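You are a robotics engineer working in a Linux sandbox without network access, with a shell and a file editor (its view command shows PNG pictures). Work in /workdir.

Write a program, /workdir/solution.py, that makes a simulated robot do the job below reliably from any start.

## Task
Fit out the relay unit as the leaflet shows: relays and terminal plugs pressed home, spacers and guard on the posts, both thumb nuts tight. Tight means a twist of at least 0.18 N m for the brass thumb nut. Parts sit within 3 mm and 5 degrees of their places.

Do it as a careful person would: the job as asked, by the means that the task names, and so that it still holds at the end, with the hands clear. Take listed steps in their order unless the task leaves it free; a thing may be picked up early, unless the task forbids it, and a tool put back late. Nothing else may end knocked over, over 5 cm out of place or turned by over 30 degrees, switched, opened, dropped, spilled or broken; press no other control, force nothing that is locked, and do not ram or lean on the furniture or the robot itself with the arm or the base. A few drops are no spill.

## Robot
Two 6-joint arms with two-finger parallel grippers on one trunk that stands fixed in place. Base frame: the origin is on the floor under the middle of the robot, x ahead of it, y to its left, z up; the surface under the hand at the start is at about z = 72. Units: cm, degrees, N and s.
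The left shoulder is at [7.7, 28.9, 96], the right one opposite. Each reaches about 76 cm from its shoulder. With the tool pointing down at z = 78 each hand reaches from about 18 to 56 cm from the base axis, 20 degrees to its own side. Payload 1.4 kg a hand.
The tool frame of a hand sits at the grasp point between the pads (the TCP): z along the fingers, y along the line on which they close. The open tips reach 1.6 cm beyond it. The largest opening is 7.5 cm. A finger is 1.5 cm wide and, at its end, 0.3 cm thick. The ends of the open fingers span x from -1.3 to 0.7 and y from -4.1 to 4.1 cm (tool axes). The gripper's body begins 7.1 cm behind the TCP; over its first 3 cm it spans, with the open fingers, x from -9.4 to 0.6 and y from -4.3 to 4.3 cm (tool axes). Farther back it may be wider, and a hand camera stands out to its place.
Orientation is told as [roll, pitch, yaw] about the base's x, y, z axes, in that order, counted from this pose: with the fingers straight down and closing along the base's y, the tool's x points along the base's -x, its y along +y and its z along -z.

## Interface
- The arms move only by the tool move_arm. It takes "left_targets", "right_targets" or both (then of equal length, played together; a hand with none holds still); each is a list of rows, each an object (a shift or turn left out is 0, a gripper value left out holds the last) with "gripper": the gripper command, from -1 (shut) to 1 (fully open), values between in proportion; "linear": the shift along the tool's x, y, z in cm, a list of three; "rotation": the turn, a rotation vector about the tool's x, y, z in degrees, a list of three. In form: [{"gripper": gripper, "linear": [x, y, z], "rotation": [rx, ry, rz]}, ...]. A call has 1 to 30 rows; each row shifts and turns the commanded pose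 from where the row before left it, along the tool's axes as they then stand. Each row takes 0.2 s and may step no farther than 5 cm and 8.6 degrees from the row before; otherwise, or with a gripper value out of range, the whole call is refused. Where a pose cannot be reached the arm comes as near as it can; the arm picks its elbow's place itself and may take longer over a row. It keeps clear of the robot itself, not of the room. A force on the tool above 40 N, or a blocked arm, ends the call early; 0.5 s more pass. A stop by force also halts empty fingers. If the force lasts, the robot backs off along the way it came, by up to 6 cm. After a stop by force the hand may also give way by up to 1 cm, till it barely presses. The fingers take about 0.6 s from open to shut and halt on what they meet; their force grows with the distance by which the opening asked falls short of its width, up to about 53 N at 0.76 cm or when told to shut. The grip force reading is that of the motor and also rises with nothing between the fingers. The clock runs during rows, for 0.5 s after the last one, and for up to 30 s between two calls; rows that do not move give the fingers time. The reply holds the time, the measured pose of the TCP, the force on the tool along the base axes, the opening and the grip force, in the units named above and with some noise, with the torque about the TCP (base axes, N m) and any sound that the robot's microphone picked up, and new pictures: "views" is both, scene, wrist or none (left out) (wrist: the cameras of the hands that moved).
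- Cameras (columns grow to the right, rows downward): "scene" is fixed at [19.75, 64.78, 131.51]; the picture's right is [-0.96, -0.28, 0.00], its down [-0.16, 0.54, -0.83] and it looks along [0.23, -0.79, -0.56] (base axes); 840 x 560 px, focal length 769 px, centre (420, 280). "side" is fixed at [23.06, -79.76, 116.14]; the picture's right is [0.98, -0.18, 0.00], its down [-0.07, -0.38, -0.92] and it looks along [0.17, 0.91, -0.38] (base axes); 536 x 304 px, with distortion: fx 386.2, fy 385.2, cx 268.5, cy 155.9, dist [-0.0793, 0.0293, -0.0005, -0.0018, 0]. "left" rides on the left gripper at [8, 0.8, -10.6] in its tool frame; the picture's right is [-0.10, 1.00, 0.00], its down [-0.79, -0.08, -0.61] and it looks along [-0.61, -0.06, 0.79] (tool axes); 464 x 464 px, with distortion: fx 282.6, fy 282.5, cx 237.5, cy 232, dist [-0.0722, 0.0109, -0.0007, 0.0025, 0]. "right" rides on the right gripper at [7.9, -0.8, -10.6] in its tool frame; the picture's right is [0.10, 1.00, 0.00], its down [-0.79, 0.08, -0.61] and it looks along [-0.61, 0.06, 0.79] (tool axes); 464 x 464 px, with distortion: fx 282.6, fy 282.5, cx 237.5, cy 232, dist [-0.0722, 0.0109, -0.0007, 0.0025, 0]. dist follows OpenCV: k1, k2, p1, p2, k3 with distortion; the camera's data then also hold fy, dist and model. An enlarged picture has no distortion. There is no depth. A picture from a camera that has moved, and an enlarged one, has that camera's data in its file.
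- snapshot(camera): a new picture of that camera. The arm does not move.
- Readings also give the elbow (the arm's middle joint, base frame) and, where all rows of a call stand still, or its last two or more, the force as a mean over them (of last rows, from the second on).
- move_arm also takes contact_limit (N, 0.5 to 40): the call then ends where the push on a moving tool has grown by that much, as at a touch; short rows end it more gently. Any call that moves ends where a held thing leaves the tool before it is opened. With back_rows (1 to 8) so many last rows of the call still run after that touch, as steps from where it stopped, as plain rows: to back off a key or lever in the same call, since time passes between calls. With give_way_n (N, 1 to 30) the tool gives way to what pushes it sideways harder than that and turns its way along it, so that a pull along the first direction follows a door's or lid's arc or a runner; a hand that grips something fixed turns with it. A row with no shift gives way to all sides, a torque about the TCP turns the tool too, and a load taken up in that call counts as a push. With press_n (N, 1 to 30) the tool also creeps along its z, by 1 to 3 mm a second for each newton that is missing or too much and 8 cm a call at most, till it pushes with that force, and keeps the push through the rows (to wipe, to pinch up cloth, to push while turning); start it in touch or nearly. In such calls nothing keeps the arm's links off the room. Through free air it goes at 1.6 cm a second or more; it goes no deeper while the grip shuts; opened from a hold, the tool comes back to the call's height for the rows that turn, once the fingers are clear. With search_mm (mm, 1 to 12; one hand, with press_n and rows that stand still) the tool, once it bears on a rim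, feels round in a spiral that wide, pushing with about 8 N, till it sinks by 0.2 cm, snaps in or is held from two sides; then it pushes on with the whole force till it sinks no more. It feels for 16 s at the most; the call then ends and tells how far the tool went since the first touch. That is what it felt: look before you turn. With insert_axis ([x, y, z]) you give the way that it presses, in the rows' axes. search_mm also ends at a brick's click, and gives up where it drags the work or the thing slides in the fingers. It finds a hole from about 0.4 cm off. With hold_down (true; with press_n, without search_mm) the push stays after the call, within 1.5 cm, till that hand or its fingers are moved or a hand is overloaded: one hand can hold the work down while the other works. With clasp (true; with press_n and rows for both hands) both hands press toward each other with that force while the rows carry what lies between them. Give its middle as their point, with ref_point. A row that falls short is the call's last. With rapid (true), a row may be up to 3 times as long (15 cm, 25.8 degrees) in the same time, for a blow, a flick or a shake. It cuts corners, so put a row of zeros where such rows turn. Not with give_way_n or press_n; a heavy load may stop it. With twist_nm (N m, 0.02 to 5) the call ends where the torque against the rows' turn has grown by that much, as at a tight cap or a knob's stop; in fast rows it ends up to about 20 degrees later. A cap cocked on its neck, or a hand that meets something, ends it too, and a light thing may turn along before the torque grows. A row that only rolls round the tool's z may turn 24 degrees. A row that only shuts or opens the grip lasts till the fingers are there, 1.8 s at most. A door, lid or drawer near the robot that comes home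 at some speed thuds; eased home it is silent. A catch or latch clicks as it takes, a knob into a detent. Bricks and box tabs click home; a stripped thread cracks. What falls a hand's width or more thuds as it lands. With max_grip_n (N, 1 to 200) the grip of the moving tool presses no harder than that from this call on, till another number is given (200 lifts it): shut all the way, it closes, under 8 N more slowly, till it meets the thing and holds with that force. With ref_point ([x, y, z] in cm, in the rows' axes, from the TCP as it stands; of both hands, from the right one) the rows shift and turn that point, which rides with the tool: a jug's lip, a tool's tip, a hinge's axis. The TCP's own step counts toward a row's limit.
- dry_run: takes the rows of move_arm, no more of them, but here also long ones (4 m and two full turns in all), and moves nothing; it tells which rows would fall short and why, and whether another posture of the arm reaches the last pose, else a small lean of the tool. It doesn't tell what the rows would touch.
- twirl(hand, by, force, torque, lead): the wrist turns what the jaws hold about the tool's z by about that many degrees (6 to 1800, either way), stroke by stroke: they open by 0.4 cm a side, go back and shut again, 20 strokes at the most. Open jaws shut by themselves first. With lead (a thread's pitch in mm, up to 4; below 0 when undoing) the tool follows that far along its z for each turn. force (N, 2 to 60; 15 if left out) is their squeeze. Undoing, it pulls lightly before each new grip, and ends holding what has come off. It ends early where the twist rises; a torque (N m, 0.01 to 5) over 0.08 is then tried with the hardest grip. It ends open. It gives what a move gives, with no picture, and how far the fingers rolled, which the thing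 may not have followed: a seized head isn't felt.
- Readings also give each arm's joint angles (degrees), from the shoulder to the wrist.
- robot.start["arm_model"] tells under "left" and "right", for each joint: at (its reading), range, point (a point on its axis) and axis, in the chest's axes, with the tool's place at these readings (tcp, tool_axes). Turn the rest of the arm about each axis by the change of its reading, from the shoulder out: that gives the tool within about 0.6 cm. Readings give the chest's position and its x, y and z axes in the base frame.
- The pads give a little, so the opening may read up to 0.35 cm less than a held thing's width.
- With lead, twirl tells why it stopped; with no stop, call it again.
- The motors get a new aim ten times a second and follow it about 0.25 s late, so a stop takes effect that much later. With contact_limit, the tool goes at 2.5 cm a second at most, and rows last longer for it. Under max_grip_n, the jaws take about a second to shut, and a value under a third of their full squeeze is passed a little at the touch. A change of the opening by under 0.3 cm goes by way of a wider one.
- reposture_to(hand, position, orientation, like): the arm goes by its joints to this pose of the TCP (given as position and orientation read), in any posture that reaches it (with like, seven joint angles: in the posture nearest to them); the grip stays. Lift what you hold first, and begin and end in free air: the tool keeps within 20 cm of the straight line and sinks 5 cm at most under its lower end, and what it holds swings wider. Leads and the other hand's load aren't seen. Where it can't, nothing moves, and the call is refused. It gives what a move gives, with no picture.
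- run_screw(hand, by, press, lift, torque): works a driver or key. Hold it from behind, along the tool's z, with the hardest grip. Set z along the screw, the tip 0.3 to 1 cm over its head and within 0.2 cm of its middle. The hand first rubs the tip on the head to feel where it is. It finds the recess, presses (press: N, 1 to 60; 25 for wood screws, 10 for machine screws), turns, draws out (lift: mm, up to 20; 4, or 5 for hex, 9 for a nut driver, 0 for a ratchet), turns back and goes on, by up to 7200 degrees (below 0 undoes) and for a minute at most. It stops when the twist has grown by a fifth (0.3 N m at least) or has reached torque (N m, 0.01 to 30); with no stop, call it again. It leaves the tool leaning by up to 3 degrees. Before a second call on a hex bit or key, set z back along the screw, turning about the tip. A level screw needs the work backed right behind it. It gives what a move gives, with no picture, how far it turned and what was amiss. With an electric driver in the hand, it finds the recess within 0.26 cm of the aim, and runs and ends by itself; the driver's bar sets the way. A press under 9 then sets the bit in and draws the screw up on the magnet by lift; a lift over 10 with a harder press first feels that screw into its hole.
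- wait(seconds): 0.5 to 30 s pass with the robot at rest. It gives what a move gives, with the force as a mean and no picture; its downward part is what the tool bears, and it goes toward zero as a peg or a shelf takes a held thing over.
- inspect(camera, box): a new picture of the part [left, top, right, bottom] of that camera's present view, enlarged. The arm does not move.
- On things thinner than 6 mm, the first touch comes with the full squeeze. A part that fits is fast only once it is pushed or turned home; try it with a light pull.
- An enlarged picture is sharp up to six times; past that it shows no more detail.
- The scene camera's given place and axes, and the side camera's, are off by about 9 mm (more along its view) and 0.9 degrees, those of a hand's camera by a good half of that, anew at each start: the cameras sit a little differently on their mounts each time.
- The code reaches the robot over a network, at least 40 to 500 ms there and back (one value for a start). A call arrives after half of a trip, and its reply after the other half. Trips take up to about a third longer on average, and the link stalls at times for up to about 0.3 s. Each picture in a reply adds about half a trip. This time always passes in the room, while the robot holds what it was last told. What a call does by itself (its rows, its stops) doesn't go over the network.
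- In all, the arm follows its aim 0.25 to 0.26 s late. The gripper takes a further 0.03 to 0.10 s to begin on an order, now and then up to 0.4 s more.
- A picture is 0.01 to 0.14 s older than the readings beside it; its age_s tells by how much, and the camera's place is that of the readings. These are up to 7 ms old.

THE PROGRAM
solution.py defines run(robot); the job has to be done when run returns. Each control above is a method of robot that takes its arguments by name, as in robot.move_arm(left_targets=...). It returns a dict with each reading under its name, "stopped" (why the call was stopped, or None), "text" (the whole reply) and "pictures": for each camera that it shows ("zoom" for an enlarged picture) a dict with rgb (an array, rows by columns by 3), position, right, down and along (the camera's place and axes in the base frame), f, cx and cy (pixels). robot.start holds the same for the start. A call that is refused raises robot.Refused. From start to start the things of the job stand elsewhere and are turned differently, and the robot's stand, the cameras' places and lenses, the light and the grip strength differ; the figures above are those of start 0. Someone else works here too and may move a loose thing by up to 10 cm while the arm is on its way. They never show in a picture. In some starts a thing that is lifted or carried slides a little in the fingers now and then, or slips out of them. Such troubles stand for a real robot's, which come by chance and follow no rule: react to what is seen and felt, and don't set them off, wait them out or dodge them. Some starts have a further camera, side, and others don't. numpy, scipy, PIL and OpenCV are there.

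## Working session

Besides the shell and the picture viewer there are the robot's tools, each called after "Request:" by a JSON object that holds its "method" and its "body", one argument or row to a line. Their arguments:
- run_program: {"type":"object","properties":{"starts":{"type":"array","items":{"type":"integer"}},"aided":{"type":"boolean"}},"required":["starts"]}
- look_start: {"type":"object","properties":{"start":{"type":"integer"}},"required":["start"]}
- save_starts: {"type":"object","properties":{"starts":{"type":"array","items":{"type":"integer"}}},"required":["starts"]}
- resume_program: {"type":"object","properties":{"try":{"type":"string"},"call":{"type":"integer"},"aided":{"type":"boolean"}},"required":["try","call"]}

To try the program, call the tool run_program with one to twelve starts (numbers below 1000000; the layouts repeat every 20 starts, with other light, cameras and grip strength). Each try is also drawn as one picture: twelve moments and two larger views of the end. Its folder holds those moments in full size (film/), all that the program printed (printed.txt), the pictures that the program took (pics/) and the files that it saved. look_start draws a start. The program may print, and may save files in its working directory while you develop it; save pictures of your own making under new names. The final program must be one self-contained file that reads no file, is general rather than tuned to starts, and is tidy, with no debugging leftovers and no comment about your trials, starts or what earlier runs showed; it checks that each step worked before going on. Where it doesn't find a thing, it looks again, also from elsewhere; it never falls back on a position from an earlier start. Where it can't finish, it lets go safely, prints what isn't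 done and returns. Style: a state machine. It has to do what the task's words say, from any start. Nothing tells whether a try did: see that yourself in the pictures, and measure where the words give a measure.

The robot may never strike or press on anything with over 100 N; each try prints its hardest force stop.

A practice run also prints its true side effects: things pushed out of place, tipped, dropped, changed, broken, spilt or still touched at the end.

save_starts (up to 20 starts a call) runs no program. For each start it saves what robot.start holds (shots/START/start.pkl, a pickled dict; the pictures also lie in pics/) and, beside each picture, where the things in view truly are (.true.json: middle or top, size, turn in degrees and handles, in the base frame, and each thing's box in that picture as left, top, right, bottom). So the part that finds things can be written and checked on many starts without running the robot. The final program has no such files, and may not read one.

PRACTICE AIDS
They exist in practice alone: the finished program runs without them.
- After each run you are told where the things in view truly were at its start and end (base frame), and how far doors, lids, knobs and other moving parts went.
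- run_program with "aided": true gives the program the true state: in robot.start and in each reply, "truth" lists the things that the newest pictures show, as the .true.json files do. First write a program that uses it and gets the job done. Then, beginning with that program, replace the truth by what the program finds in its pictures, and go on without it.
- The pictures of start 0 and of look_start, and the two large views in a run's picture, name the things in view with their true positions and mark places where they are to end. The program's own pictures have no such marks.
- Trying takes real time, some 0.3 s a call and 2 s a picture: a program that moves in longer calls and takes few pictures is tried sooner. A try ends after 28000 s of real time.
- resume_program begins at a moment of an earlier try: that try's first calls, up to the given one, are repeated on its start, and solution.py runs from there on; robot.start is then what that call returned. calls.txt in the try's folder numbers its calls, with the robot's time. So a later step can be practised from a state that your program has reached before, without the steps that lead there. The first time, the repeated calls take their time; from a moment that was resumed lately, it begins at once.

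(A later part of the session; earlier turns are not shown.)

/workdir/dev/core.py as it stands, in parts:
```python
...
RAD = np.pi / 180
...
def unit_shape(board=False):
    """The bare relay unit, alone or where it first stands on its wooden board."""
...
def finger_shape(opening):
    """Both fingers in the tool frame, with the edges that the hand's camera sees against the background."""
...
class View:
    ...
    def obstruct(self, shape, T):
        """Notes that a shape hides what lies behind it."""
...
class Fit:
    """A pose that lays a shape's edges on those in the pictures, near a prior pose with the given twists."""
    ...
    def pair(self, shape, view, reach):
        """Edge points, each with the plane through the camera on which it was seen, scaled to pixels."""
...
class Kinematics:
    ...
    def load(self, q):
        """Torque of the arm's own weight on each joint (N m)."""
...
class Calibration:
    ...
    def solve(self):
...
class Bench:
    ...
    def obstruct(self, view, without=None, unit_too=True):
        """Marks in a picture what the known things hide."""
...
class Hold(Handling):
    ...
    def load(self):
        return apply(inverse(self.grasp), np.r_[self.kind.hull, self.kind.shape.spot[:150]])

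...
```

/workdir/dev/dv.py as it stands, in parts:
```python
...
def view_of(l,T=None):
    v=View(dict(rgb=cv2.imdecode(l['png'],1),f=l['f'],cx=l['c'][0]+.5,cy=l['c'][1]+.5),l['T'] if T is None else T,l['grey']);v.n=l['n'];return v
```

```bash
cd /workdir; awk '/## SCREW/{n++} n==1' runs/017_start5/out.txt | grep -v "^checkpoint\|  unit \|gripped\|seated" | cut -c1-200 | head -60
```

```text
## SCREW nut clock 1727
   option left 5 -240.0 -360.0 room 6.3 cost 4.85
   option left 10 160.0 40.0 room 17.7 cost 4.29
   option left 15 160.0 40.0 room 22.6 cost 4.44
   option left 20 160.0 40.0 room 27.1 cost 4.63
   option left 25 160.0 40.0 room 31.3 cost 4.84
   option left 30 160.0 40.0 room 35.3 cost 5.06
   option left 35 160.0 40.0 room 39.1 cost 5.29
SETBACK Setback('the nut is not seen on its post')
## RECOVER nut clock 1731
## CHOOSE nut clock 1735
## EXAMINE nut clock 1735
examine nut [499, 500] [0.34 -15.58 0.52 40.09 175.23 0.59] sup 0.55 match 0.95 lead 0.12
## PICK nut clock 1750
  plan right width 2.6 total 23.4 tool [-0.00 0.00 -55.77] at [0.35 -15.58 -0.41]
  pick fit [-0.17 0.02 -0.24 -0.08 0.01 -0.14] sup 0.63 match 0.95 pic 501
  at grasp [0.04 -0.02 0.07 -0.03 0.13 -0.21]
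  closed 2.34 2.6
  in hand [-0.03 0.01 -0.06 0.18 -0.28 -0.06] sup 0.27 match 0.94 | wide [0.01 -0.00 -0.11 0.30 -0.23 -0.20] sup 0.30 match 0.93 pic 502
SETBACK Setback('the nut is not seen as it should sit in the fingers')
## RECOVER nut clock 1766
## CHOOSE nut clock 1786
## EXAMINE nut clock 1786
examine nut [503, 504] [-13.33 0.90 -1.20 0.30 0.17 -50.20] sup 0.93 match 0.91 lead 0.60
## PICK nut clock 1792
  plan right width 2.6 total 1.9 tool [-3.52 -19.79 -19.99] at [-13.33 0.90 -0.41]
  pick fit [-0.10 0.12 -0.09 0.28 -0.07 -0.20] sup 0.85 match 0.94 pic 505
  at grasp [0.18 -0.05 0.05 0.18 0.08 -0.07]
  closed 2.34 2.6
  in hand [-0.04 -0.00 0.06 0.30 0.91 -0.02] sup 0.76 match 0.94 | wide [-0.03 0.09 0.05 2.81 0.83 5.70] sup 0.98 match 0.95 pic 506
## ROUTE nut clock 1805
  route True [1.90 -6.72 5.20 0.00 0.00 0.36] tool [7.28 -19.86 36.16]
## INSERT nut clock 1805
  in hand [-0.00 0.01 0.01 0.15 -0.02 0.31] sup 0.98 match 0.93 | wide [-0.00 0.01 0.01 0.24 -0.05 0.53] sup 0.98 match 0.93 pic 508
  measured [-0.31 0.15 3.70 -0.23 0.26 -0.20]
  in hand [-0.00 0.01 0.00 0.17 -0.02 0.33] sup 0.99 match 0.92 | wide [-0.00 0.01 0.00 0.26 -0.01 0.57] sup 0.99 match 0.92 pic 510
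  measured [0.21 0.06 2.71 0.12 -0.15 -0.29]
 peck [0.00 0.00]
  in hand [-0.00 0.01 0.00 0.17 0.00 0.29] sup 0.99 match 0.92 | wide [-0.00 0.01 0.00 0.26 -0.00 0.52] sup 0.99 match 0.92 pic 512
  measured [0.13 0.00 1.96 -0.07 -0.19 0.06]
  push 0.60 [0.02 0.10 1.28 0.16 0.12 0.10] F [1.60 0.80 2.80] M [-0.05 0.13 0.00] w 2.34  stops so far: 1, the hardest at 40 N
  in hand [-0.00 0.01 0.00 0.16 0.04 0.34] sup 0.96 match 0.91 | wide [-0.00 0.01 0.00 0.24 0.04 0.56] sup 0.97 match 0.92 pic 514
  measured [0.01 0.08 1.29 0.22 0.25 0.07]
 peck [0.00 -0.03]
  in hand [-0.00 0.01 0.00 0.16 0.00 0.34] sup 0.99 match 0.92 | wide [-0.00 0.01 0.00 0.25 0.01 0.58] sup 0.99 match 0.93 pic 516
  measured [-0.06 -0.07 1.77 0.10 0.01 0.08]
  push 0.60 [-0.03 -0.02 0.69 -0.18 0.06 -0.19] F [1.50 1.30 0.70] M [0.00 0.06 0.00] w 2.34  stops so far: 1, the hardest at 40 N
  in hand [0.00 0.00 0.00 -0.01 -0.05 0.36] sup 0.95 match 0.92 | wide [0.00 0.01 0.00 0.10 -0.04 0.63] sup 0.95 match 0.93 pic 518
  measured [-0.04 -0.07 0.69 -0.02 0.23 -0.20]
  push 0.37 [-0.03 0.04 0.68 -0.02 0.23 -0.10] F [0.70 0.70 1.40] M [0.03 0.04 0.04] w 2.34  stops so far: 1, the hardest at 40 N
  in hand [0.00 0.00 0.00 -0.01 -0.06 0.33] sup 0.95 match 0.92 | wide [0.00 0.01 0.00 0.07 -0.05 0.56] sup 0.95 match 0.93 pic 520
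  measured [-0.04 -0.06 0.69 -0.01 0.21 -0.12]
## CHOOSE nut clock 1835
```

```bash
cd /workdir/dev; cat > g1.py <<'EOF'
from dv import *
import core
core.say=lambda *a: None
from scipy.optimize import least_squares
S=unit_shape(board=True);E=S.edge
D=[]
for run in sorted(glob.glob('../runs/010_*'))+sorted(glob.glob('../runs/017_*')):
    L=load(run);U={l['n']:l['camera'] for l in L if l['kind']=='unit'}
    for l in L:
        if l['kind']=='pic' and l['n'] in U:
            v=view_of(l);v.obstruct(finger_shape(7.5),l['tool']);v.T=U[l['n']]
            f=Fit.__new__(Fit);f.T=np.eye(4);p=f.pair(S,v,3)
            if p: D.append(p)
print(len(D))
names='boardz bx0 bx1 by0 by1 platez platex platey sockz sockx socky pcbx screwz postr'.split()
def basis(P):
    x,y,z=P.T;B=np.zeros((len(P),3,len(names)))
    board=(x<-6)|(x>6)|(abs(y)>9);plate=~board&(z<-0.3);sock=(z>0.9)&(z<1.1)&(abs(y)<5);pcb=(abs(z)<.01)&((abs(x)>4.7)|(abs(y)>7.9));screw=abs(z-.06)<.001
    B[board|(plate&(z<-1)),2,0]=1
    B[board&(x<-17.1),0,1]=1;B[board&(x>6.6),0,2]=1;B[board&(y<-24.8),1,3]=1;B[board&(y>19.8),1,4]=1
    B[plate&(z>-.6),2,5]=1;B[:,0,6]=plate*np.sign(x)*(abs(x)>5.2);B[:,1,7]=plate*np.sign(y)*(abs(y)>8.4)
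    B[sock,2,8]=1;B[:,0,9]=sock*np.sign(x-1.8)*(abs(x-1.8)>1.39);B[:,1,10]=sock*np.round(y/3.7)
    B[:,0,11]=pcb*np.sign(x)*(abs(x)>4.7);B[screw,2,12]=1
    return B
x=np.zeros(len(names));Z=[np.zeros(6) for _ in D]
for it in range(12):
    H=np.eye(len(x))*1;g=x*1;parts=[];sup=[]
    for (P,N,o,s,w),z in zip(D,Z):
        B=basis(P);Jx=np.einsum('ni,nij->nj',N,B);Jz=np.c_[N,np.cross(P,N)*RAD];r=(P*N).sum(1)-o+Jx@x+Jz@z
        W=w*s/(1+(r/0.8)**2)**2;sup.append((w*s*(abs(r)<.6)).sum()/w.sum())
        A=np.linalg.inv(Jz.T@(Jz*W[:,None])+1e-3*np.eye(6));C=Jx.T@(Jz*W[:,None]);gz=Jz.T@(W*r)
        H+=Jx.T@(Jx*W[:,None])-C@A@C.T;g+=Jx.T@(W*r)-C@A@gz;parts.append((A,C,gz))
    dx=-np.linalg.solve(H,g);x+=dx
    for z,(A,C,gz) in zip(Z,parts): z-=A@(gz+C.T@dx)
    if it in(0,11): print(np.mean(sup))
for n,a,b in zip(names,x,np.sqrt(np.diag(np.linalg.inv(H)))): print(n,round(a,3),round(b,3))
print(np.mean(Z,0))
EOF
python3 g1.py
```

```text
233
0.7237024606217286
0.7806824505975138
boardz 0.078 0.002
bx0 -0.019 0.004
bx1 -0.046 0.003
by0 0.061 0.006
by1 0.026 0.005
platez -0.023 0.002
platex -0.009 0.001
platey 0.002 0.001
sockz -0.028 0.002
sockx 0.001 0.002
socky -0.004 0.002
pcbx 0.018 0.001
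screwz -0.008 0.003
postr 0.0 1.0
[-0.03 -0.01 0.07 -0.22 -0.01 -0.09]
```

```bash
cd /workdir; awk '/## INSERT guard/{n++} n>=1' runs/017_start5/out.txt | grep -v "^checkpoint\|in hand" | cut -c1-150 | head -36; echo ....; awk '/## SCREW/{n++} n==1' runs/017_start5/out.txt | head -1; grep -B12 -A3 "nut is not seen on its post" runs/017_start5/out.txt | grep -v option | cut -c1-200|head -20;  awk '/## SCREW/{n++} n==2' runs/017_start5/out.txt | grep -v "^checkpoint\|  unit \|gripped\|seated" | sed 's/stops so far.*40 N//;s/array//;s/np.float64//' | cut -c1-160 | head -64
```

```text
## INSERT guard clock 1325
  unit [-0.00 -0.03 -0.07] [0.08 0.00 0.17] sup 0.59 match 0.61 seen 363 pic 375
  measured [0.10 0.26 4.25 0.52 0.04 0.15]
  unit [-0.02 0.01 0.01] [0.09 0.13 0.03] sup 0.83 match 0.83 seen 418 pic 377
  measured [-0.27 0.50 2.89 -0.06 -0.03 -0.18]
 peck [0.00 0.00]
  unit [-0.02 -0.09 0.01] [0.14 0.08 0.02] sup 0.92 match 0.81 seen 398 pic 379
  measured [-0.01 -0.10 2.12 -0.10 -0.05 -0.24]
  push 0.90 [-0.02 -0.06 1.61 -0.11 -0.04 0.16] F [2.10 -1.70 3.30] M [0.05 -0.01 0.00] w 3.74  stops so far: 1, the hardest at 40 N
  unit [-0.04 -0.18 0.04] [0.16 0.05 0.00] sup 0.85 match 0.81 seen 431 pic 381
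  measured [-0.03 -0.15 1.64 -0.34 -0.07 0.19]
 peck [0.00 0.03]
  unit [-0.07 -0.21 0.04] [0.19 0.02 0.12] sup 0.93 match 0.76 seen 391 pic 383
  measured [-0.03 -0.08 2.36 -0.17 -0.11 -0.10]
  push 0.90 [0.01 -0.05 1.63 -0.26 -0.13 -0.20] F [0.70 -0.60 2.40] M [0.05 0.02 0.01] w 3.74  stops so far: 1, the hardest at 40 N
  unit [-0.08 -0.26 0.03] [0.17 -0.03 0.12] sup 0.84 match 0.81 seen 412 pic 385
  measured [-0.01 -0.07 1.63 -0.41 -0.09 -0.19]
 peck [0.00 0.06]
  unit [-0.08 -0.22 0.04] [0.18 -0.02 0.10] sup 0.93 match 0.81 seen 418 pic 387
  measured [-0.03 0.12 2.30 0.26 0.19 -0.01]
  push 0.90 [0.09 -0.02 1.62 -0.48 -0.35 0.02] F [3.80 -2.40 2.50] M [0.11 0.02 0.01] w 3.74  stops so far: 1, the hardest at 40 N
  unit [-0.08 -0.26 0.05] [0.18 -0.01 0.10] sup 0.88 match 0.82 seen 385 pic 389
  measured [0.09 0.00 1.63 -0.40 -0.44 0.03]
 peck [-0.06 0.06]
  unit [-0.03 -0.29 -0.02] [0.13 0.07 -0.05] sup 0.91 match 0.87 seen 439 pic 391
  measured [-0.08 -0.11 2.26 0.07 0.02 -0.07]
  push 0.90 [0.08 0.02 1.47 -0.10 -0.28 0.21] F [-9.20 4.50 2.00] M [-0.17 -0.06 0.00] w 3.74  stops so far: 1, the hardest at 40 N
  unit [-0.06 -0.23 0.06] [0.21 -0.03 0.12] sup 0.81 match 0.82 seen 409 pic 393
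  measured [-0.01 0.14 1.56 -0.35 -0.18 0.05]
 peck [-0.09 0.03]
  unit [-0.04 -0.34 0.03] [0.15 0.06 0.01] sup 0.97 match 0.84 seen 397 pic 395
  measured [0.01 -0.06 2.32 0.05 -0.22 0.07]
  push 0.90 [0.02 -0.13 1.09 0.05 -0.23 -0.03] F [0.20 0.00 -0.20] M [0.00 0.06 0.03] w 3.74  stops so far: 1, the hardest at 40 N
  unit [0.01 -0.32 0.02] [0.15 0.11 0.00] sup 0.86 match 0.86 seen 465 pic 397
  measured [-0.02 -0.08 1.09 -0.28 -0.29 -0.02]
  push -0.30 [0.01 -0.02 0.40 -0.18 -0.37 0.01] F [-0.40 1.30 3.60] M [-0.24 -0.04 -0.03] w 3.74  stops so far: 1, the hardest at 40 N
....
## SCREW nut clock 1727
checkpoint 1214 SCREW
  unit [0.09 0.05 -0.01] [0.04 0.07 0.41] sup 0.65 match 0.61 seen 194 pic 495
  seated [-0.00 0.06 0.75 -0.21 -0.46 1.03] sup 0.13 match 0.74 pic 496
  unit [0.10 0.06 -0.02] [0.03 0.08 0.42] sup 0.63 match 0.62 seen 198 pic 497
  seated [0.08 0.14 0.15 -1.03 0.51 0.50] sup 0.22 match 0.50 pic 498
SETBACK Setback('the nut is not seen on its post')
## RECOVER nut clock 1731
checkpoint 1219 RECOVER
## CHOOSE nut clock 1735
## SCREW nut clock 1835
   option right 15 90.0 -30.0 room 5.8 cost 5.47
   option right 20 90.0 -30.0 room 15.9 cost 4.84
   option right 25 90.0 -30.0 room 23.1 cost 4.93
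   option right 30 90.0 -30.0 room 29.0 cost 5.11
   option right 35 90.0 -30.0 room 34.0 cost 5.32
   option left 35 20.0 -100.0 room 6.4 cost 6.33
  check 1 height 0.64 miss [0.05 -0.00 -0.04] trim [0.06 0.06 0.04]
  check 0 height 0.62 miss [0.02 0.38 0.00] trim [0.08 -0.21 0.01]
  check 0 height 0.61 miss [0.02 0.25 -0.02] trim [0.07 -0.38 0.02]
  check 0 height 0.61 miss [-0.13 -0.09 -0.20] trim [0.16 -0.32 0.16]
SETBACK Setback('the fingers do not get round the nut')
## RECOVER nut clock 1856
## CHOOSE nut clock 1859
```

```bash
cd /workdir; wc -l src/*; cat src/a_geometry.py src/b_models.py
```

```text
    99 src/a_geometry.py
   254 src/b_models.py
   235 src/c_vision.py
   157 src/d_kin.py
   128 src/e_arm.py
    83 src/f_space.py
    96 src/g0_kinds.py
   181 src/g1_bench.py
   192 src/g2_finder.py
   102 src/h_plan.py
   394 src/i_hands.py
   203 src/j_job.py
  2124 total
import enum

import cv2
import numpy as np
from scipy.spatial import ConvexHull
from scipy.spatial.transform import Rotation

cv2.setNumThreads(1)

# ------------------------------------------------------------------ geometry
# Lengths are in cm and angles in degrees. A pose is a 4 x 4 matrix; most helpers take stacks of them.

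EX, EY, EZ = np.eye(3)
RAD = np.pi / 180
POINTING_DOWN = np.diag([-1.0, 1.0, -1.0])


def norm(v):
    return np.linalg.norm(v, axis=-1)


def unit(v):
    v = np.asarray(v, float)
    return v / np.maximum(norm(v), 1e-12)[..., None]


def rotation(vector):
    vector = np.asarray(vector, float)
    return Rotation.from_rotvec(vector.reshape(-1, 3) * RAD).as_matrix().reshape(vector.shape[:-1] + (3, 3))


def rotation_vector(T):
    R = T[..., :3, :3]
    return Rotation.from_matrix(R.reshape(-1, 3, 3)).as_rotvec().reshape(R.shape[:-1]) / RAD


def pose(R=np.eye(3), p=(0.0, 0.0, 0.0)):
    R, p = np.asarray(R, float), np.asarray(p, float)
    T = np.zeros(np.broadcast_shapes(R.shape[:-2], p.shape[:-1]) + (4, 4))
    T[..., :3, :3], T[..., :3, 3], T[..., 3, 3] = R, p, 1
    return T


def shift(x=0.0, y=0.0, z=0.0):
    return pose(p=(x, y, z))


def turn(axis, angle):
    return pose(rotation(np.multiply.outer(angle, axis)))


def inverse(T):
    R = np.swapaxes(T[..., :3, :3], -1, -2)
    return pose(R, -(R @ T[..., :3, 3:])[..., 0])


def apply(T, points):
    moved = np.asarray(points) @ np.swapaxes(T[..., :3, :3], -1, -2)
    return moved + (T[..., None, :3, 3] if T.ndim > 2 else T[:3, 3])


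def twist(x):
    x = np.asarray(x, float)
    return pose(rotation(x[..., 3:]), x[..., :3])


def untwist(T):
    return np.concatenate([T[..., :3, 3], rotation_vector(T)], -1)


def inverse_twists(T):
    """The matrix that turns small twists in the outer frame into twists in the frame of T."""
    R = T[:3, :3].T
    return np.block([[R, R @ np.cross(T[:3, 3], np.eye(3)) * RAD], [np.zeros((3, 3)), R]])


def gap(A, B):
    """Distance and angle between two poses."""
    x = untwist(inverse(A) @ B)
    return norm(x[..., :3]), norm(x[..., 3:])


def between(A, B, count):
    """Poses along the straight way from A to B, without A."""
    return A @ twist(np.outer(np.arange(1, count + 1) / count, untwist(inverse(A) @ B)))


def angle_between(a, b):
    return np.arccos(np.clip((unit(a) * unit(b)).sum(-1), -1, 1)) / RAD


def swing(a, b):
    """The smallest rotation that takes direction a to direction b."""
    return rotation(unit(np.cross(a, b)) * angle_between(a, b)[..., None])


def tool_pose(position, yaw=0.0, lean=0.0):
    """A tool that points down, leans toward its camera and is turned about the vertical."""
    return pose(rotation(EZ * yaw) @ rotation(-EY * lean) @ POINTING_DOWN, position)


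# -------------------------------------------------------------------- shapes

def rectangle(x0, x1, y0, y1, z):
    return np.array([(x0, y0, z), (x1, y0, z), (x1, y1, z), (x0, y1, z)], float)


def circle(x, y, z, radius, corners=16):
    a = np.arange(corners) * 2 * np.pi / corners
    return np.c_[x + radius * np.cos(a), y + radius * np.sin(a), np.full(corners, z)]


def rounded(half_x, half_y, radius, z):
    a = (np.arange(4)[:, None] * 90 + np.linspace(0, 90, 4)).ravel() * RAD
    corners = np.repeat([(1, 1), (-1, 1), (-1, -1), (1, -1)], 4, axis=0) * (half_x - radius, half_y - radius)
    return np.c_[corners + radius * np.c_[np.cos(a), np.sin(a)], np.full(16, z)]


def face_planes(points):
    planes = ConvexHull(points).equations
    return planes[np.unique(planes.round(4), axis=0, return_index=True)[1]]


def scatter(polygon, count):
    """Evenly spread points on a convex polygon."""
    a, b = polygon[1:-1] - polygon[0], polygon[2:] - polygon[0]
    share = np.r_[0, np.cumsum(norm(np.cross(a, b)) + 1e-12)]
    place = np.interp((np.arange(count) + 0.5) / max(count, 1) * share[-1], share, np.arange(len(share)))
    k, far, side = place.astype(int), np.sqrt(place % 1)[:, None], (np.arange(count)[:, None] * 0.618034 + 0.5) % 1
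    return polygon[0] + far * (a[k] * side + b[k] * (1 - side))


def area_vector(polygon):
    return np.cross(polygon, np.roll(polygon, -1, 0)).sum(0) / 2


class Shape:
    """A rigid thing as a camera sees it: edges, coloured spots on its surface, and convex solids."""

    def __init__(self, grain=0.2):
        self.grain = grain
        self.solids, self.lines, self.spots = [], [], []

    def line(self, a, b, left, right, blended=False):
        self.lines.append((a, b, left, right, blended, norm(b - a) / (0.6 * self.grain)))

    def face(self, polygon, normal, colour, weight=1.0, fineness=1.0):
        area = norm(area_vector(polygon))
        if colour and area > 0.01:
            count = max(1, round(area * fineness / self.grain ** 2))
            self.spots += [(p, normal, colour, weight * area / count) for p in scatter(polygon, count)]

    def loft(self, rings, colour, top=None, smooth=False, blended=(), unseen=()):
        """A convex solid through rings of corners. Smooth sides and blended rings show only as an outline."""
        rings = np.array(rings, float)
        count, centre = rings.shape[1], rings.mean((0, 1))

        def outward(polygon, tint):
            normal = unit(area_vector(polygon))
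            normal *= np.sign(normal @ (polygon.mean(0) - centre))
            self.face(polygon, normal, tint)
            return normal

        sides = [[outward(np.array([a[i - 1], a[i], b[i], b[i - 1]]), colour) for i in range(count)]
                 for a, b in zip(rings, rings[1:])]
        normals = [[outward(rings[0], top or colour)] * count] + sides + [[outward(rings[-1], top or colour)] * count]
        for k, ring in enumerate(rings):
            for i in range(count):
                if k not in unseen:
                    self.line(ring[i - 1], ring[i], normals[k][i], normals[k + 1][i], k in blended)
                if k < len(sides):
                    self.line(ring[i], rings[k + 1][i], sides[k][i], sides[k][(i + 1) % count], smooth)
        self.solids.append((rings.reshape(-1, 3), face_planes(rings.reshape(-1, 3))))

    def block(self, x0, x1, y0, y1, z0, z1, colour, **options):
        self.loft([rectangle(x0, x1, y0, y1, z) for z in (z0, z1)], colour, **options)

    def rod(self, x, y, z0, z1, radius, colour, corners=24, **options):
        self.loft([circle(x, y, z, radius, corners) for z in (z0, z1)], colour, smooth=True, **options)

    def mark(self, polygon, normal, colour, weight=2.0):
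        """A flat patch of another colour."""
        polygon = np.array(polygon, float)
        inward = np.cross(area_vector(polygon), np.roll(polygon, -1, 0) - polygon)
        if self.spots:
            offsets = np.array([spot[0] for spot in self.spots])[:, None] - polygon
            covered = ((offsets * inward).sum(-1) > 0).all(1) & (abs(offsets[:, 0] @ normal) < 0.1)
            self.spots = [spot for spot, gone in zip(self.spots, covered) if not gone]
        self.face(polygon, normal, colour, weight, 2)
        for i in range(len(polygon)):
            self.line(polygon[i - 1], polygon[i], normal, normal)

    def finish(self):
        a, b, left, right, blended, length = map(np.array, zip(*self.lines))
        counts = np.maximum(1, np.round(length)).astype(int)
        k = np.repeat(np.arange(len(a)), counts)
        along = np.concatenate([(np.arange(c) + 0.5) / c for c in counts])[:, None]
        self.edge, self.tangent = a[k] + (b - a)[k] * along, unit(b - a)[k]
        self.edge_normals, self.blended = np.stack([left[k], right[k]]), blended[k]
        self.edge_weight = np.minimum(1, length / counts)[k]
        self.corners = np.concatenate([corners for corners, _ in self.solids] or [self.edge])
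        self.bounds = np.array([self.corners.min(0), self.corners.max(0)])
        self.centre, self.radius = self.bounds.mean(0), norm(np.ptp(self.bounds, axis=0)) / 2
        if self.spots:
            spot, normal, colour, area = map(np.array, zip(*self.spots))
            bare = np.flatnonzero(~self.hides(spot + 0.03 * normal, spot + 0.04 * normal))
            bare = np.random.default_rng(0).permutation(bare)
            self.spot, self.spot_normal, self.spot_area = spot[bare], normal[bare], area[bare]
            self.colours, self.spot_colour = np.unique(colour[bare], return_inverse=True)
        return self

    def hides(self, points, eye):
        """Which points have a solid between them and the eye."""
        hidden = np.zeros(len(points), bool)
        for _, planes in self.solids:
            a = points @ planes[:, :3].T + planes[:, 3] + 0.012
            b = eye @ planes[:, :3].T + planes[:, 3] + 0.012
            t = a / np.where(a == b, 1e-12, a - b)
            enter = np.where(a > 0, np.where(b <= 0, t, 2), 0).max(1)
            hidden |= enter < np.where((a <= 0) & (b > 0), t, 1).min(1)
        return hidden


# ----------------------------------------------------------- the job's things
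# The work frame has its origin in the middle of the circuit board's top, x away from the robot and z up.
# A part's frame has its origin in the middle of the face it is seated on, and the work frame's axes once fitted.

TABLE_Z, BOARD_Z = -1.96, -1.06
TABLE = (-21.2, 27.5, -31.7, 24.2)
BOARD = (-17.17, 6.63, -24.86, 19.86)
SOCKET_X, SOCKET_YS, SOCKET_Z = 1.8, (-3.7, 0.0, 3.7), 1.0
RELAY_PINS = ((-0.8, 0.65), (-0.8, -0.65), (0.8, 0.35), (0.8, -0.35))
HEADER_X, HEADER_PITCH, HEADER_Z = -2.89, 0.875, 0.77
HEADERS = {'orange': (5.0, 2), 'green': (0.5, 3), 'blue': (-4.6, 4)}
POST_X, POST_YS, POST_Z = 1.8, (-6.8, 6.8), 6.6
SPACER_HEIGHT, GUARD_THICKNESS, NUT_HEIGHT, THREAD = 4.9, 0.3, 1.3, 0.67
LEAFLET_WIDTH, LEAFLET_TOP = 42.0, np.array([13.6, 0.0, 29.0])


def header_offsets(ways):
    return (np.arange(ways) - (ways - 1) / 2) * HEADER_PITCH


def unit_shape(board=False):
    """The bare relay unit, alone or where it first stands on its wooden board."""
    s = Shape(1.2)
    if board:
        s.block(*BOARD, TABLE_Z, BOARD_Z, None, unseen=(0,))
        s.face(rectangle(*BOARD, BOARD_Z), EZ, 'wood', 0.15, 0.25)
    s.grain = 0.45
    s.block(-5.28, 5.28, -8.48, 8.48, BOARD_Z, -0.58, None)
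    s.block(-4.8, 4.8, -8.0, 8.0, -0.16, 0.0, None, unseen=(0,))
    s.face(rectangle(-4.8, 4.8, -8.0, 8.0, 0.0), EZ, 'circuit', 1.0, 0.5)
    for y in SOCKET_YS:
        s.block(SOCKET_X - 1.4, SOCKET_X + 1.4, y - 1.1, y + 1.1, 0.0, SOCKET_Z, 'dark')
    for colour, (y, ways) in HEADERS.items():
        half = ways * HEADER_PITCH / 2 + 0.38
        s.mark(rectangle(HEADER_X - 0.97, HEADER_X + 0.97, y - half, y + half, 0.0), EZ, colour)
        for offset in header_offsets(ways):
            s.rod(HEADER_X, y + offset, 0.1, HEADER_Z, 0.13, None, 12, unseen=(0, 1))
    for y in POST_YS:
        s.rod(POST_X, y, 0.0, POST_Z - 0.25, 0.3, None, unseen=(0, 1))
        for x in (-4.09, 4.09):
            s.mark(circle(x, 7.29 * np.sign(y), 0.06, 0.355), EZ, None)
    return s.finish()


def relay_shape():
    s, height, radius = Shape(), 3.42, 0.12
    s.block(-1.35, 1.35, -1.05, 1.05, 0.0, 0.36, 'dark')
    rings = [rounded(1.35 - radius * (1 - c), 1.05 - radius * (1 - c), radius * max(c, 0.05), height - radius * (1 - up))
             for c, up in ((1, 0), (0.866, 0.5), (0.5, 0.866), (0, 1))]
    s.loft([rounded(1.35, 1.05, radius, 0.36)] + rings, 'yellow', smooth=True, blended=(1, 2, 3, 4), unseen=(0,))
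    s.spots = [spot for spot in s.spots if spot[0][2] < height - radius]
    s.mark(rectangle(-0.6, 1.22, -0.86, 0.86, height), EZ, 'pale', 1.3)
    s.mark(rectangle(-1.22, -0.73, -0.39, 0.39, height + 0.06), EZ, 'red', 4.0)
    for x, y in RELAY_PINS:
        s.loft([circle(x, y, z, r, 12) for z, r in ((0, 0.13), (-0.6, 0.13), (-0.7, 0.05))], None,
               smooth=True, blended=(1, 2), unseen=(0,))
    return s.finish()


def plug_shape(colour):
    s, ways = Shape(0.17), HEADERS[colour][1]
    half = ways * HEADER_PITCH / 2 + 0.15
    s.block(-0.75, 0.75, -half, half, 0.0, 2.0, colour)
    for y in header_offsets(ways):
        s.mark(circle(0, y, 2.035, 0.266), EZ, 'grey', 3.0)
        s.mark([(-0.75, y + side, z) for side, z in ((-0.25, 1.08), (0.25, 1.08), (0.25, 1.65), (-0.25, 1.65))],
               -EX, 'black', 3.0)
    return s.finish()


def spacer_shape():
    s = Shape(0.17)
    s.rod(0, 0, 0, SPACER_HEIGHT, 0.7, 'pale')
    for z, normal in ((0, -EZ), (SPACER_HEIGHT, EZ)):
        s.mark(circle(0, 0, z, 0.335), normal, None)
    return s.finish()


def nut_shape():
    s = Shape(0.17)
    s.rod(0, 0, 0, 0.4, 0.7, 'tarnish', unseen=(1,))
    s.rod(0, 0, 0.4, NUT_HEIGHT, 1.3, 'tarnish', 12, top='brass')
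    for z, normal in ((0, -EZ), (NUT_HEIGHT, EZ)):
        s.mark(circle(0, 0, z, 0.335), normal, None)
    return s.finish()


def guard_shape():
    s = Shape(0.4)
    s.block(-1.9, 1.9, -8.0, 8.0, 0.0, GUARD_THICKNESS, None, top='metal')
    for x in (-1.9, 1.7):
        s.block(x, x + 0.2, -5.7, 5.7, -0.8, 0.0, None, unseen=(1,))
    for y in POST_YS:
        s.mark(circle(0, y, GUARD_THICKNESS, 0.38, 24), EZ, None)
    return s.finish()


def leaflet_shape():
    """The leaflet's panel and the table round its foot, from the middle of its lower edge."""
    s, half = Shape(0.7), LEAFLET_WIDTH / 2
    up = unit(LEAFLET_TOP)
    normal = np.cross(up, EY)
    s.face(np.array([-half * EY, half * EY, half * EY + up, up - half * EY]), normal, 'pale', 0.5)
    s.face(rectangle(-1, 0, -half, half, 0), EZ, 'table', 0.5)
    s.line(-half * EY, half * EY, normal, normal)
    for side in (-1, 1):
        end, inside = side * half * EY, side * (half - 1.5) * EY
        s.face(np.array([end, inside, inside + 4 * up, end + 4 * up]), normal, 'pale', 3.0, 4)
        s.face(rectangle(0, 4, side * half, side * (half + 1.5), 0), EZ, 'table', 3.0, 4)
        s.line(end, end + 20 * up, normal, normal)
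    corners = np.array([edge + side * half * EY for edge in (0 * up, LEAFLET_TOP, 15 * EX) for side in (-1, 1)])
    s.solids.append((corners, face_planes(corners)))
    return s.finish()


def finger_shape(opening):
    """Both fingers in the tool frame, with the edges that the hand's camera sees against the background."""
    outline = np.array([(0.58, 2.154, -4.5), (0.561, 0.762, -1.1), (0.58, 0.274, 1.6), (0.58, 0, 1.6),
                        (-0.555, 0.009, 1.6), (-2.0, 0.022, 0), (-3.87, 0.153, -2)])
    tip = np.r_[outline[1:6], [(0.58, 0, -1.1), (-0.555, 0.274, 1.6), (-2.0, 0.5, 0), (-3.0, 0, -1.1), (-3.0, 0.76, -1.1)]]
    root = np.r_[tip[tip[:, 2] == -1.1], rectangle(-6.5, 0.58, 0, 2.154, -4.5), rectangle(-9.4, 0.58, 0, 2.4, -5.8)]
    s = Shape(0.25)
    for side in (-1, 1):
        line, *solids = ((points + EY * opening / 2) * (1, side, 1) for points in (outline, tip, root))
        for a, b in zip(line, line[1:]):
            s.line(a, b, EX, EX)
        s.solids += [(corners, face_planes(corners)) for corners in solids]
    body = np.r_[rectangle(-9.4, 0.7, -6.2, 6.2, -5.8), rectangle(-9.4, 0.7, -6.2, 6.2, -10)]
    s.solids.append((body, face_planes(body)))
    return s.finish()
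```

```bash
cd /workdir; cat src/c_vision.py
```

```text
# -------------------------------------------------------------------- vision

def above(x, level, width):
    return np.clip((x - level) / width, -1, 1)


def below(x, level, width):
    return np.clip((level - x) / width, -1, 1)


def all_of(*tests):
    return np.minimum.reduce(tests)


# Each colour is a test, from -1 to 1, on log(red / green), log(blue / green) and the log brightness,
# all relative to the gripper's grey.
COLOURS = {
    'yellow': lambda r, b, v: all_of(below(b, -0.55, 0.12), below(r + 0.1 * b, 0.22, 0.06), above(r, -0.15, 0.1)),
    'brass': lambda r, b, v: all_of(below(b, -0.48, 0.08), below(r + 0.3 * b, 0.14, 0.06), above(r, -0.1, 0.1)),
    'tarnish': lambda r, b, v: np.maximum(COLOURS['brass'](r, b, v), np.minimum(below(v, 0.3, 0.3), below(b, 0, 0.1)) * 0.5),
    'orange': lambda r, b, v: all_of(above(r + 0.2 * b, 0.25, 0.07), below(b, -0.1, 0.1)),
    'red': lambda r, b, v: all_of(above(r, 0.28, 0.12), above(b + 0.5 * r, -0.35, 0.1)),
    'green': lambda r, b, v: all_of(below(r, -0.3, 0.12), below(b - 0.36 * r, -0.04, 0.06)),
    'circuit': lambda r, b, v: all_of(below(r, -0.14, 0.08), below(b, 0.0, 0.06)),
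    'blue': lambda r, b, v: all_of(above(b + 0.2 * r, 0.215, 0.035), below(r, -0.1, 0.1)),
    'wood': lambda r, b, v: all_of(below(b, -0.14, 0.08), above(b, -0.55, 0.1), above(r, -0.03, 0.06), below(r, 0.3, 0.06)),
    'table': lambda r, b, v: all_of(above(b, 0.1, 0.05), below(r, -0.14, 0.06), below(b + 0.2 * r, 0.215, 0.035)),
    'pale': lambda r, b, v: all_of(below(np.hypot(r, b), 0.2, 0.06), above(v, 0.22, 0.2)),
    'metal': lambda r, b, v: all_of(below(np.hypot(r + 0.03, b - 0.04), 0.19, 0.06), above(v, 0.1, 0.2)),
    'grey': lambda r, b, v: below(np.hypot(r, b), 0.27, 0.1),
    'dark': lambda r, b, v: all_of(below(v, 0.3, 0.25), below(np.hypot(r, b), 0.35, 0.15)),
    'black': lambda r, b, v: all_of(below(v, 0.0, 0.3), below(np.hypot(r, b), 0.35, 0.12)),
}


def log_colour(rgb):
    return np.log(rgb.astype(np.float32) + 12)


class View:
    """An undistorted picture with its camera's pose and a depth map of what is known to be in the way."""

    COARSE = 4

    def __init__(self, picture, T, grey):
        self.rgb, self.T, self.grey = picture['rgb'], T, grey
        self.f, self.c = picture['f'], np.array([picture['cx'], picture['cy']]) - 0.5
        self.size = np.array(self.rgb.shape[1::-1])
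        self.cover = np.zeros(self.size[::-1] // self.COARSE + 1, np.float32)
        self.masks, self.tone = {}, None

    def project(self, points):
        """Pixels for points in the camera's frame."""
        return points[..., :2] * (self.f / np.maximum(points[..., 2:], 0.1)) + self.c

    def pixels(self, points):
        return self.project(apply(inverse(self.T), points))

    def rays(self, pixels):
        flat = (np.asarray(pixels, float) - self.c) / self.f
        return np.concatenate([flat, np.ones(flat.shape[:-1] + (1,))], -1)

    def at_height(self, pixels, z):
        rays = self.rays(pixels) @ self.T[:3, :3].T
        return self.T[:3, 3] + rays * ((z - self.T[2, 3]) / np.minimum(rays[..., 2], -1e-3))[..., None]

    def obstruct(self, shape, T):
        """Notes that a shape hides what lies behind it."""
        M = inverse(self.T) @ T
        for corners, planes in shape.solids:
            X = apply(M, corners)
            if X[:, 2].max() < 1:
                continue
            cells = self.project(X) / self.COARSE
            (u0, v0), (u1, v1) = np.clip([cells.min(0) - 2, cells.max(0) + 2], 0, self.cover.shape[::-1]).astype(int)
            if u1 > u0 and v1 > v0:
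                rays = self.rays((np.stack(np.meshgrid(np.arange(u0, u1), np.arange(v0, v1)), -1) + 0.5) * self.COARSE)
                normals = planes[:, :3] @ M[:3, :3].T
                slope = rays @ normals.T
                depth = (normals @ M[:3, 3] - planes[:, 3] + 0.06) / np.where(slope == 0, 1e-9, slope)
                enter, leave = np.where(slope < 0, depth, 0.1).max(-1), np.where(slope >= 0, depth, 1e3).min(-1)
                patch = self.cover[v0:v1, u0:u1]
                patch[:] = np.maximum(patch, np.where(enter < leave, 1 / enter, 0))

    def blank(self, corners):
        """Takes the outline of these points out of the picture."""
        X = apply(inverse(self.T), corners)
        if X[:, 2].min() > 1:
            outline = cv2.convexHull(np.round((self.project(X) / self.COARSE - 0.5) * 16).astype(np.int32))
            cv2.fillConvexPoly(self.cover, outline, 1, shift=4)

    def keep_to_table(self):
        """Leaves out what is seen against known things, and takes no grey seen against the floor for a part."""
        self.cover[cv2.dilate((self.cover > 0).astype(np.uint8), np.ones((3, 3))) > 0] = 1
        rows, columns = self.mask('pale').shape
        x, y, _ = np.moveaxis(self.at_height(np.stack(np.meshgrid(np.arange(columns), np.arange(rows)), -1) * 2, TABLE_Z), -1, 0)
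        floor = (x < TABLE[0]) | (x > TABLE[1]) | (y < TABLE[2]) | (y > TABLE[3])
        for colour in ('pale', 'metal'):
            self.mask(colour)[floor] = np.minimum(self.mask(colour)[floor], 0)

    def shows(self, points, border=4):
        """Pixels of points in the camera's frame, and which of them are in the picture and not covered."""
        u = self.project(points)
        inside = np.clip(u, border, self.size - 1 - border)
        cell = (inside * (1 / self.COARSE)).astype(int)
        free = self.cover[cell[..., 1], cell[..., 0]] * (points[..., 2] - 0.25) < 1
        return inside, free & (inside[..., 0] == u[..., 0]) & (inside[..., 1] == u[..., 1]) & (points[..., 2] > 1)

    def mask(self, colour):
        """A colour's test for every other pixel."""
        if colour not in self.masks:
            small = cv2.resize(self.rgb, None, fx=0.5, fy=0.5, interpolation=cv2.INTER_AREA)
            red, green, blue = np.moveaxis(log_colour(small) - self.grey, -1, 0)
            test = COLOURS[colour](red - green, blue - green, np.maximum(np.maximum(red, green), blue))
            self.masks[colour] = cv2.GaussianBlur(test.astype(np.float32), (0, 0), 0.6).astype(np.float16)
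        return self.masks[colour]

    def edges_near(self, u, across, reach):
        """The offset and the strength of the likeliest edge along short lines through the pixels u."""
        steps = np.arange(-reach - 2, reach + 2.01, 0.5)
        grid = u[:, None] + steps[:, None] * across[:, None]
        along = (across[:, ::-1] * (-1.2, 1.2))[:, None]
        if self.tone is None:
            self.tone = np.sqrt(self.rgb.astype(np.float32) + 8) * 16
        profile = sum(cv2.remap(self.tone, (grid + k * along).astype(np.float32), None, cv2.INTER_LINEAR,
                                borderMode=cv2.BORDER_REPLICATE) for k in (-1, 0, 1))
        slope = norm(profile[:, 4:] + profile[:, 3:-1] - profile[:, 1:-3] - profile[:, :-4]) / 9
        before, here, after, steps = slope[:, :-2], slope[:, 1:-1], slope[:, 2:], steps[3:-3]
        merit = np.minimum(here, 14 + 0.15 * here) * np.exp(-(steps / reach) ** 2) * ((here >= before) & (here > after))
        best = np.arange(len(u)), merit.argmax(1)
        a, b, c = before[best], here[best], after[best]
        offset = steps[best[1]] + 0.5 * np.clip(0.5 * (a - c) / np.minimum(a - 2 * b + c, -1e-6), -1, 1)
        return offset, np.clip((b - 2.5) / 10, 0, 1) * (merit[best] > 0)


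def spread(T, pivot, axes, shifts, turns):
    """Own-frame twists of a pose: one for each shift along and turn about the given axes through the pivot."""
    axes = T[:3, :3].T @ axes
    lever = np.cross(apply(inverse(T), pivot), axes.T).T * RAD
    return np.block([[axes, lever], [np.zeros((3, 3)), axes]]) * np.r_[shifts, turns]


def colour_match(shape, views, poses, count=None):
    """For each pose, how much of the pictures its colours explain, and how much of them it covers."""
    spots, normals = shape.spot[:count], shape.spot_normal[:count]
    area = shape.spot_area[:count] * len(shape.spot) / len(spots)
    explained = covered = 0
    for view in views:
        M = inverse(view.T) @ poses
        X, eye = apply(M, spots), inverse(M)[..., :3, 3]
        u, seen = view.shows(X, 1)
        facing = np.maximum(eye @ normals.T - (spots * normals).sum(1), 0)
        size = area * facing * seen / np.maximum(X[..., 2], 1) ** 3
        u = (u * 0.5).astype(int)
        masks = np.stack([view.mask(colour) for colour in shape.colours])
        explained = explained + (size * masks[shape.spot_colour[:count], u[..., 1], u[..., 0]]).sum(-1)
        covered = covered + size.sum(-1)
    return explained, covered


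def anneal(shape, views, starts, twists, rounds=6, tries=60, count=250, step=1.0):
    """Moves each start by random mixes of its twists to where the colours match best."""
    random = np.random.default_rng(1)
    starts, twists = np.asarray(starts), np.asarray(twists)
    mean = np.zeros((len(starts), 1, 6))
    scale = np.tile(np.eye(6) * step, (len(starts), 1, 1))
    worth = 0.004 * colour_match(shape, views, starts, count)[1].mean()
    for _ in range(rounds):
        z = mean + random.normal(size=(len(starts), tries, 6)) @ scale
        z[:, :1] = mean
        poses = starts[:, None] @ twist(z @ np.swapaxes(twists, 1, 2))
        merit = np.array([colour_match(shape, views, row, count)[0] for row in poses]) - worth * (z * z).sum(-1)
        order = np.argsort(-merit, axis=1)
        elite = np.take_along_axis(z, order[:, :max(6, tries // 7), None], 1) - mean
        variance = np.swapaxes(elite, 1, 2) @ elite / elite.shape[1]
        mean = mean + elite.mean(1, keepdims=True)
        scale = np.swapaxes(np.linalg.cholesky(0.6 * variance + 0.25 * np.swapaxes(scale, 1, 2) @ scale), 1, 2)
    best = np.arange(len(starts)), order[:, 0]
    return poses[best], merit[best]


class Fit:
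    """A pose that lays a shape's edges on those in the pictures, near a prior pose with the given twists."""

    def __init__(self, shape, views, start, prior, twists, reaches=(7, 4, 3, 2.5)):
        self.T, self.support, self.seen, self.information = start, 0.0, 0, np.zeros((6, 6))
        whiten = np.linalg.inv(twists)
        for reach in reaches:
            pairs = [pair for pair in (self.pair(shape, view, reach) for view in views) if pair]
            if not pairs:
                break
            points, normals, offsets, strength, share = map(np.concatenate, zip(*pairs))
            for k in range(4):
                miss = (apply(self.T, points) * normals).sum(1) - offsets
                own = normals @ self.T[:3, :3]
                J = np.c_[own, np.cross(points, own) * RAD]
                weight = share * strength / (1 + (miss * (3 + k) / reach) ** 2) ** 2
                weight *= 4 / max(1, share.sum() / 40)
                self.information = J.T @ (J * weight[:, None])
                pull = J.T @ (weight * miss) + whiten.T @ whiten @ untwist(inverse(prior) @ self.T)
                self.T = self.T @ twist(-np.linalg.solve(self.information + whiten.T @ whiten, pull))
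            self.seen = share.sum()
            self.support = (share * strength * (abs(miss) < 1.2)).sum() / self.seen
        self.surprise = norm(whiten @ untwist(inverse(prior) @ self.T))
        self.explained, self.covered = colour_match(shape, views, self.T) if shape.spots else (0.0, 0.0)
        self.match = self.explained / max(self.covered, 1e-9)

    def pair(self, shape, view, reach):
        """Edge points, each with the plane through the camera on which it was seen, scaled to pixels."""
        M = inverse(view.T) @ self.T
        eye = inverse(M)[:3, 3]
        a, b = (shape.edge_normals * unit(eye - shape.edge)).sum(-1)
        sharp = (np.maximum(a, b) > 0.12) & ((np.minimum(a, b) > 0.06) | (np.minimum(a, b) < 0))
        X = apply(M, shape.edge)
        u, seen = view.shows(X)
        k = np.flatnonzero(seen & np.where(shape.blended, a * b < 0, sharp))
        k = k[~shape.hides(shape.edge[k], eye)]
        if len(k) < 6:
            return None
        along = unit(view.project(X[k] + 0.01 * shape.tangent[k] @ M[:3, :3].T) - u[k])
        across = along[:, ::-1] * (-1, 1)
        offset, strength = view.edges_near(u[k], across, reach)
        line = np.c_[across * view.f, -((u[k] - view.c) * across).sum(1) - offset]
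        normals = line / X[k, 2:] @ view.T[:3, :3].T
        return shape.edge[k], normals, normals @ view.T[:3, 3], strength, shape.edge_weight[k]


def refit(shape, views, prior, twists, rounds=6, tries=80):
    """The best fit near a prior pose: by edges alone, or after a search by colour."""
    starts = [prior, anneal(shape, views, [prior], [twists], rounds, tries, 400)[0][0]]
    fits = [Fit(shape, views, start, prior, twists) for start in starts]
    scale = max(max(fit.covered for fit in fits), 1e-9)
    return max(fits, key=lambda fit: fit.support + fit.explained / scale - 0.004 * fit.surprise ** 2)
```

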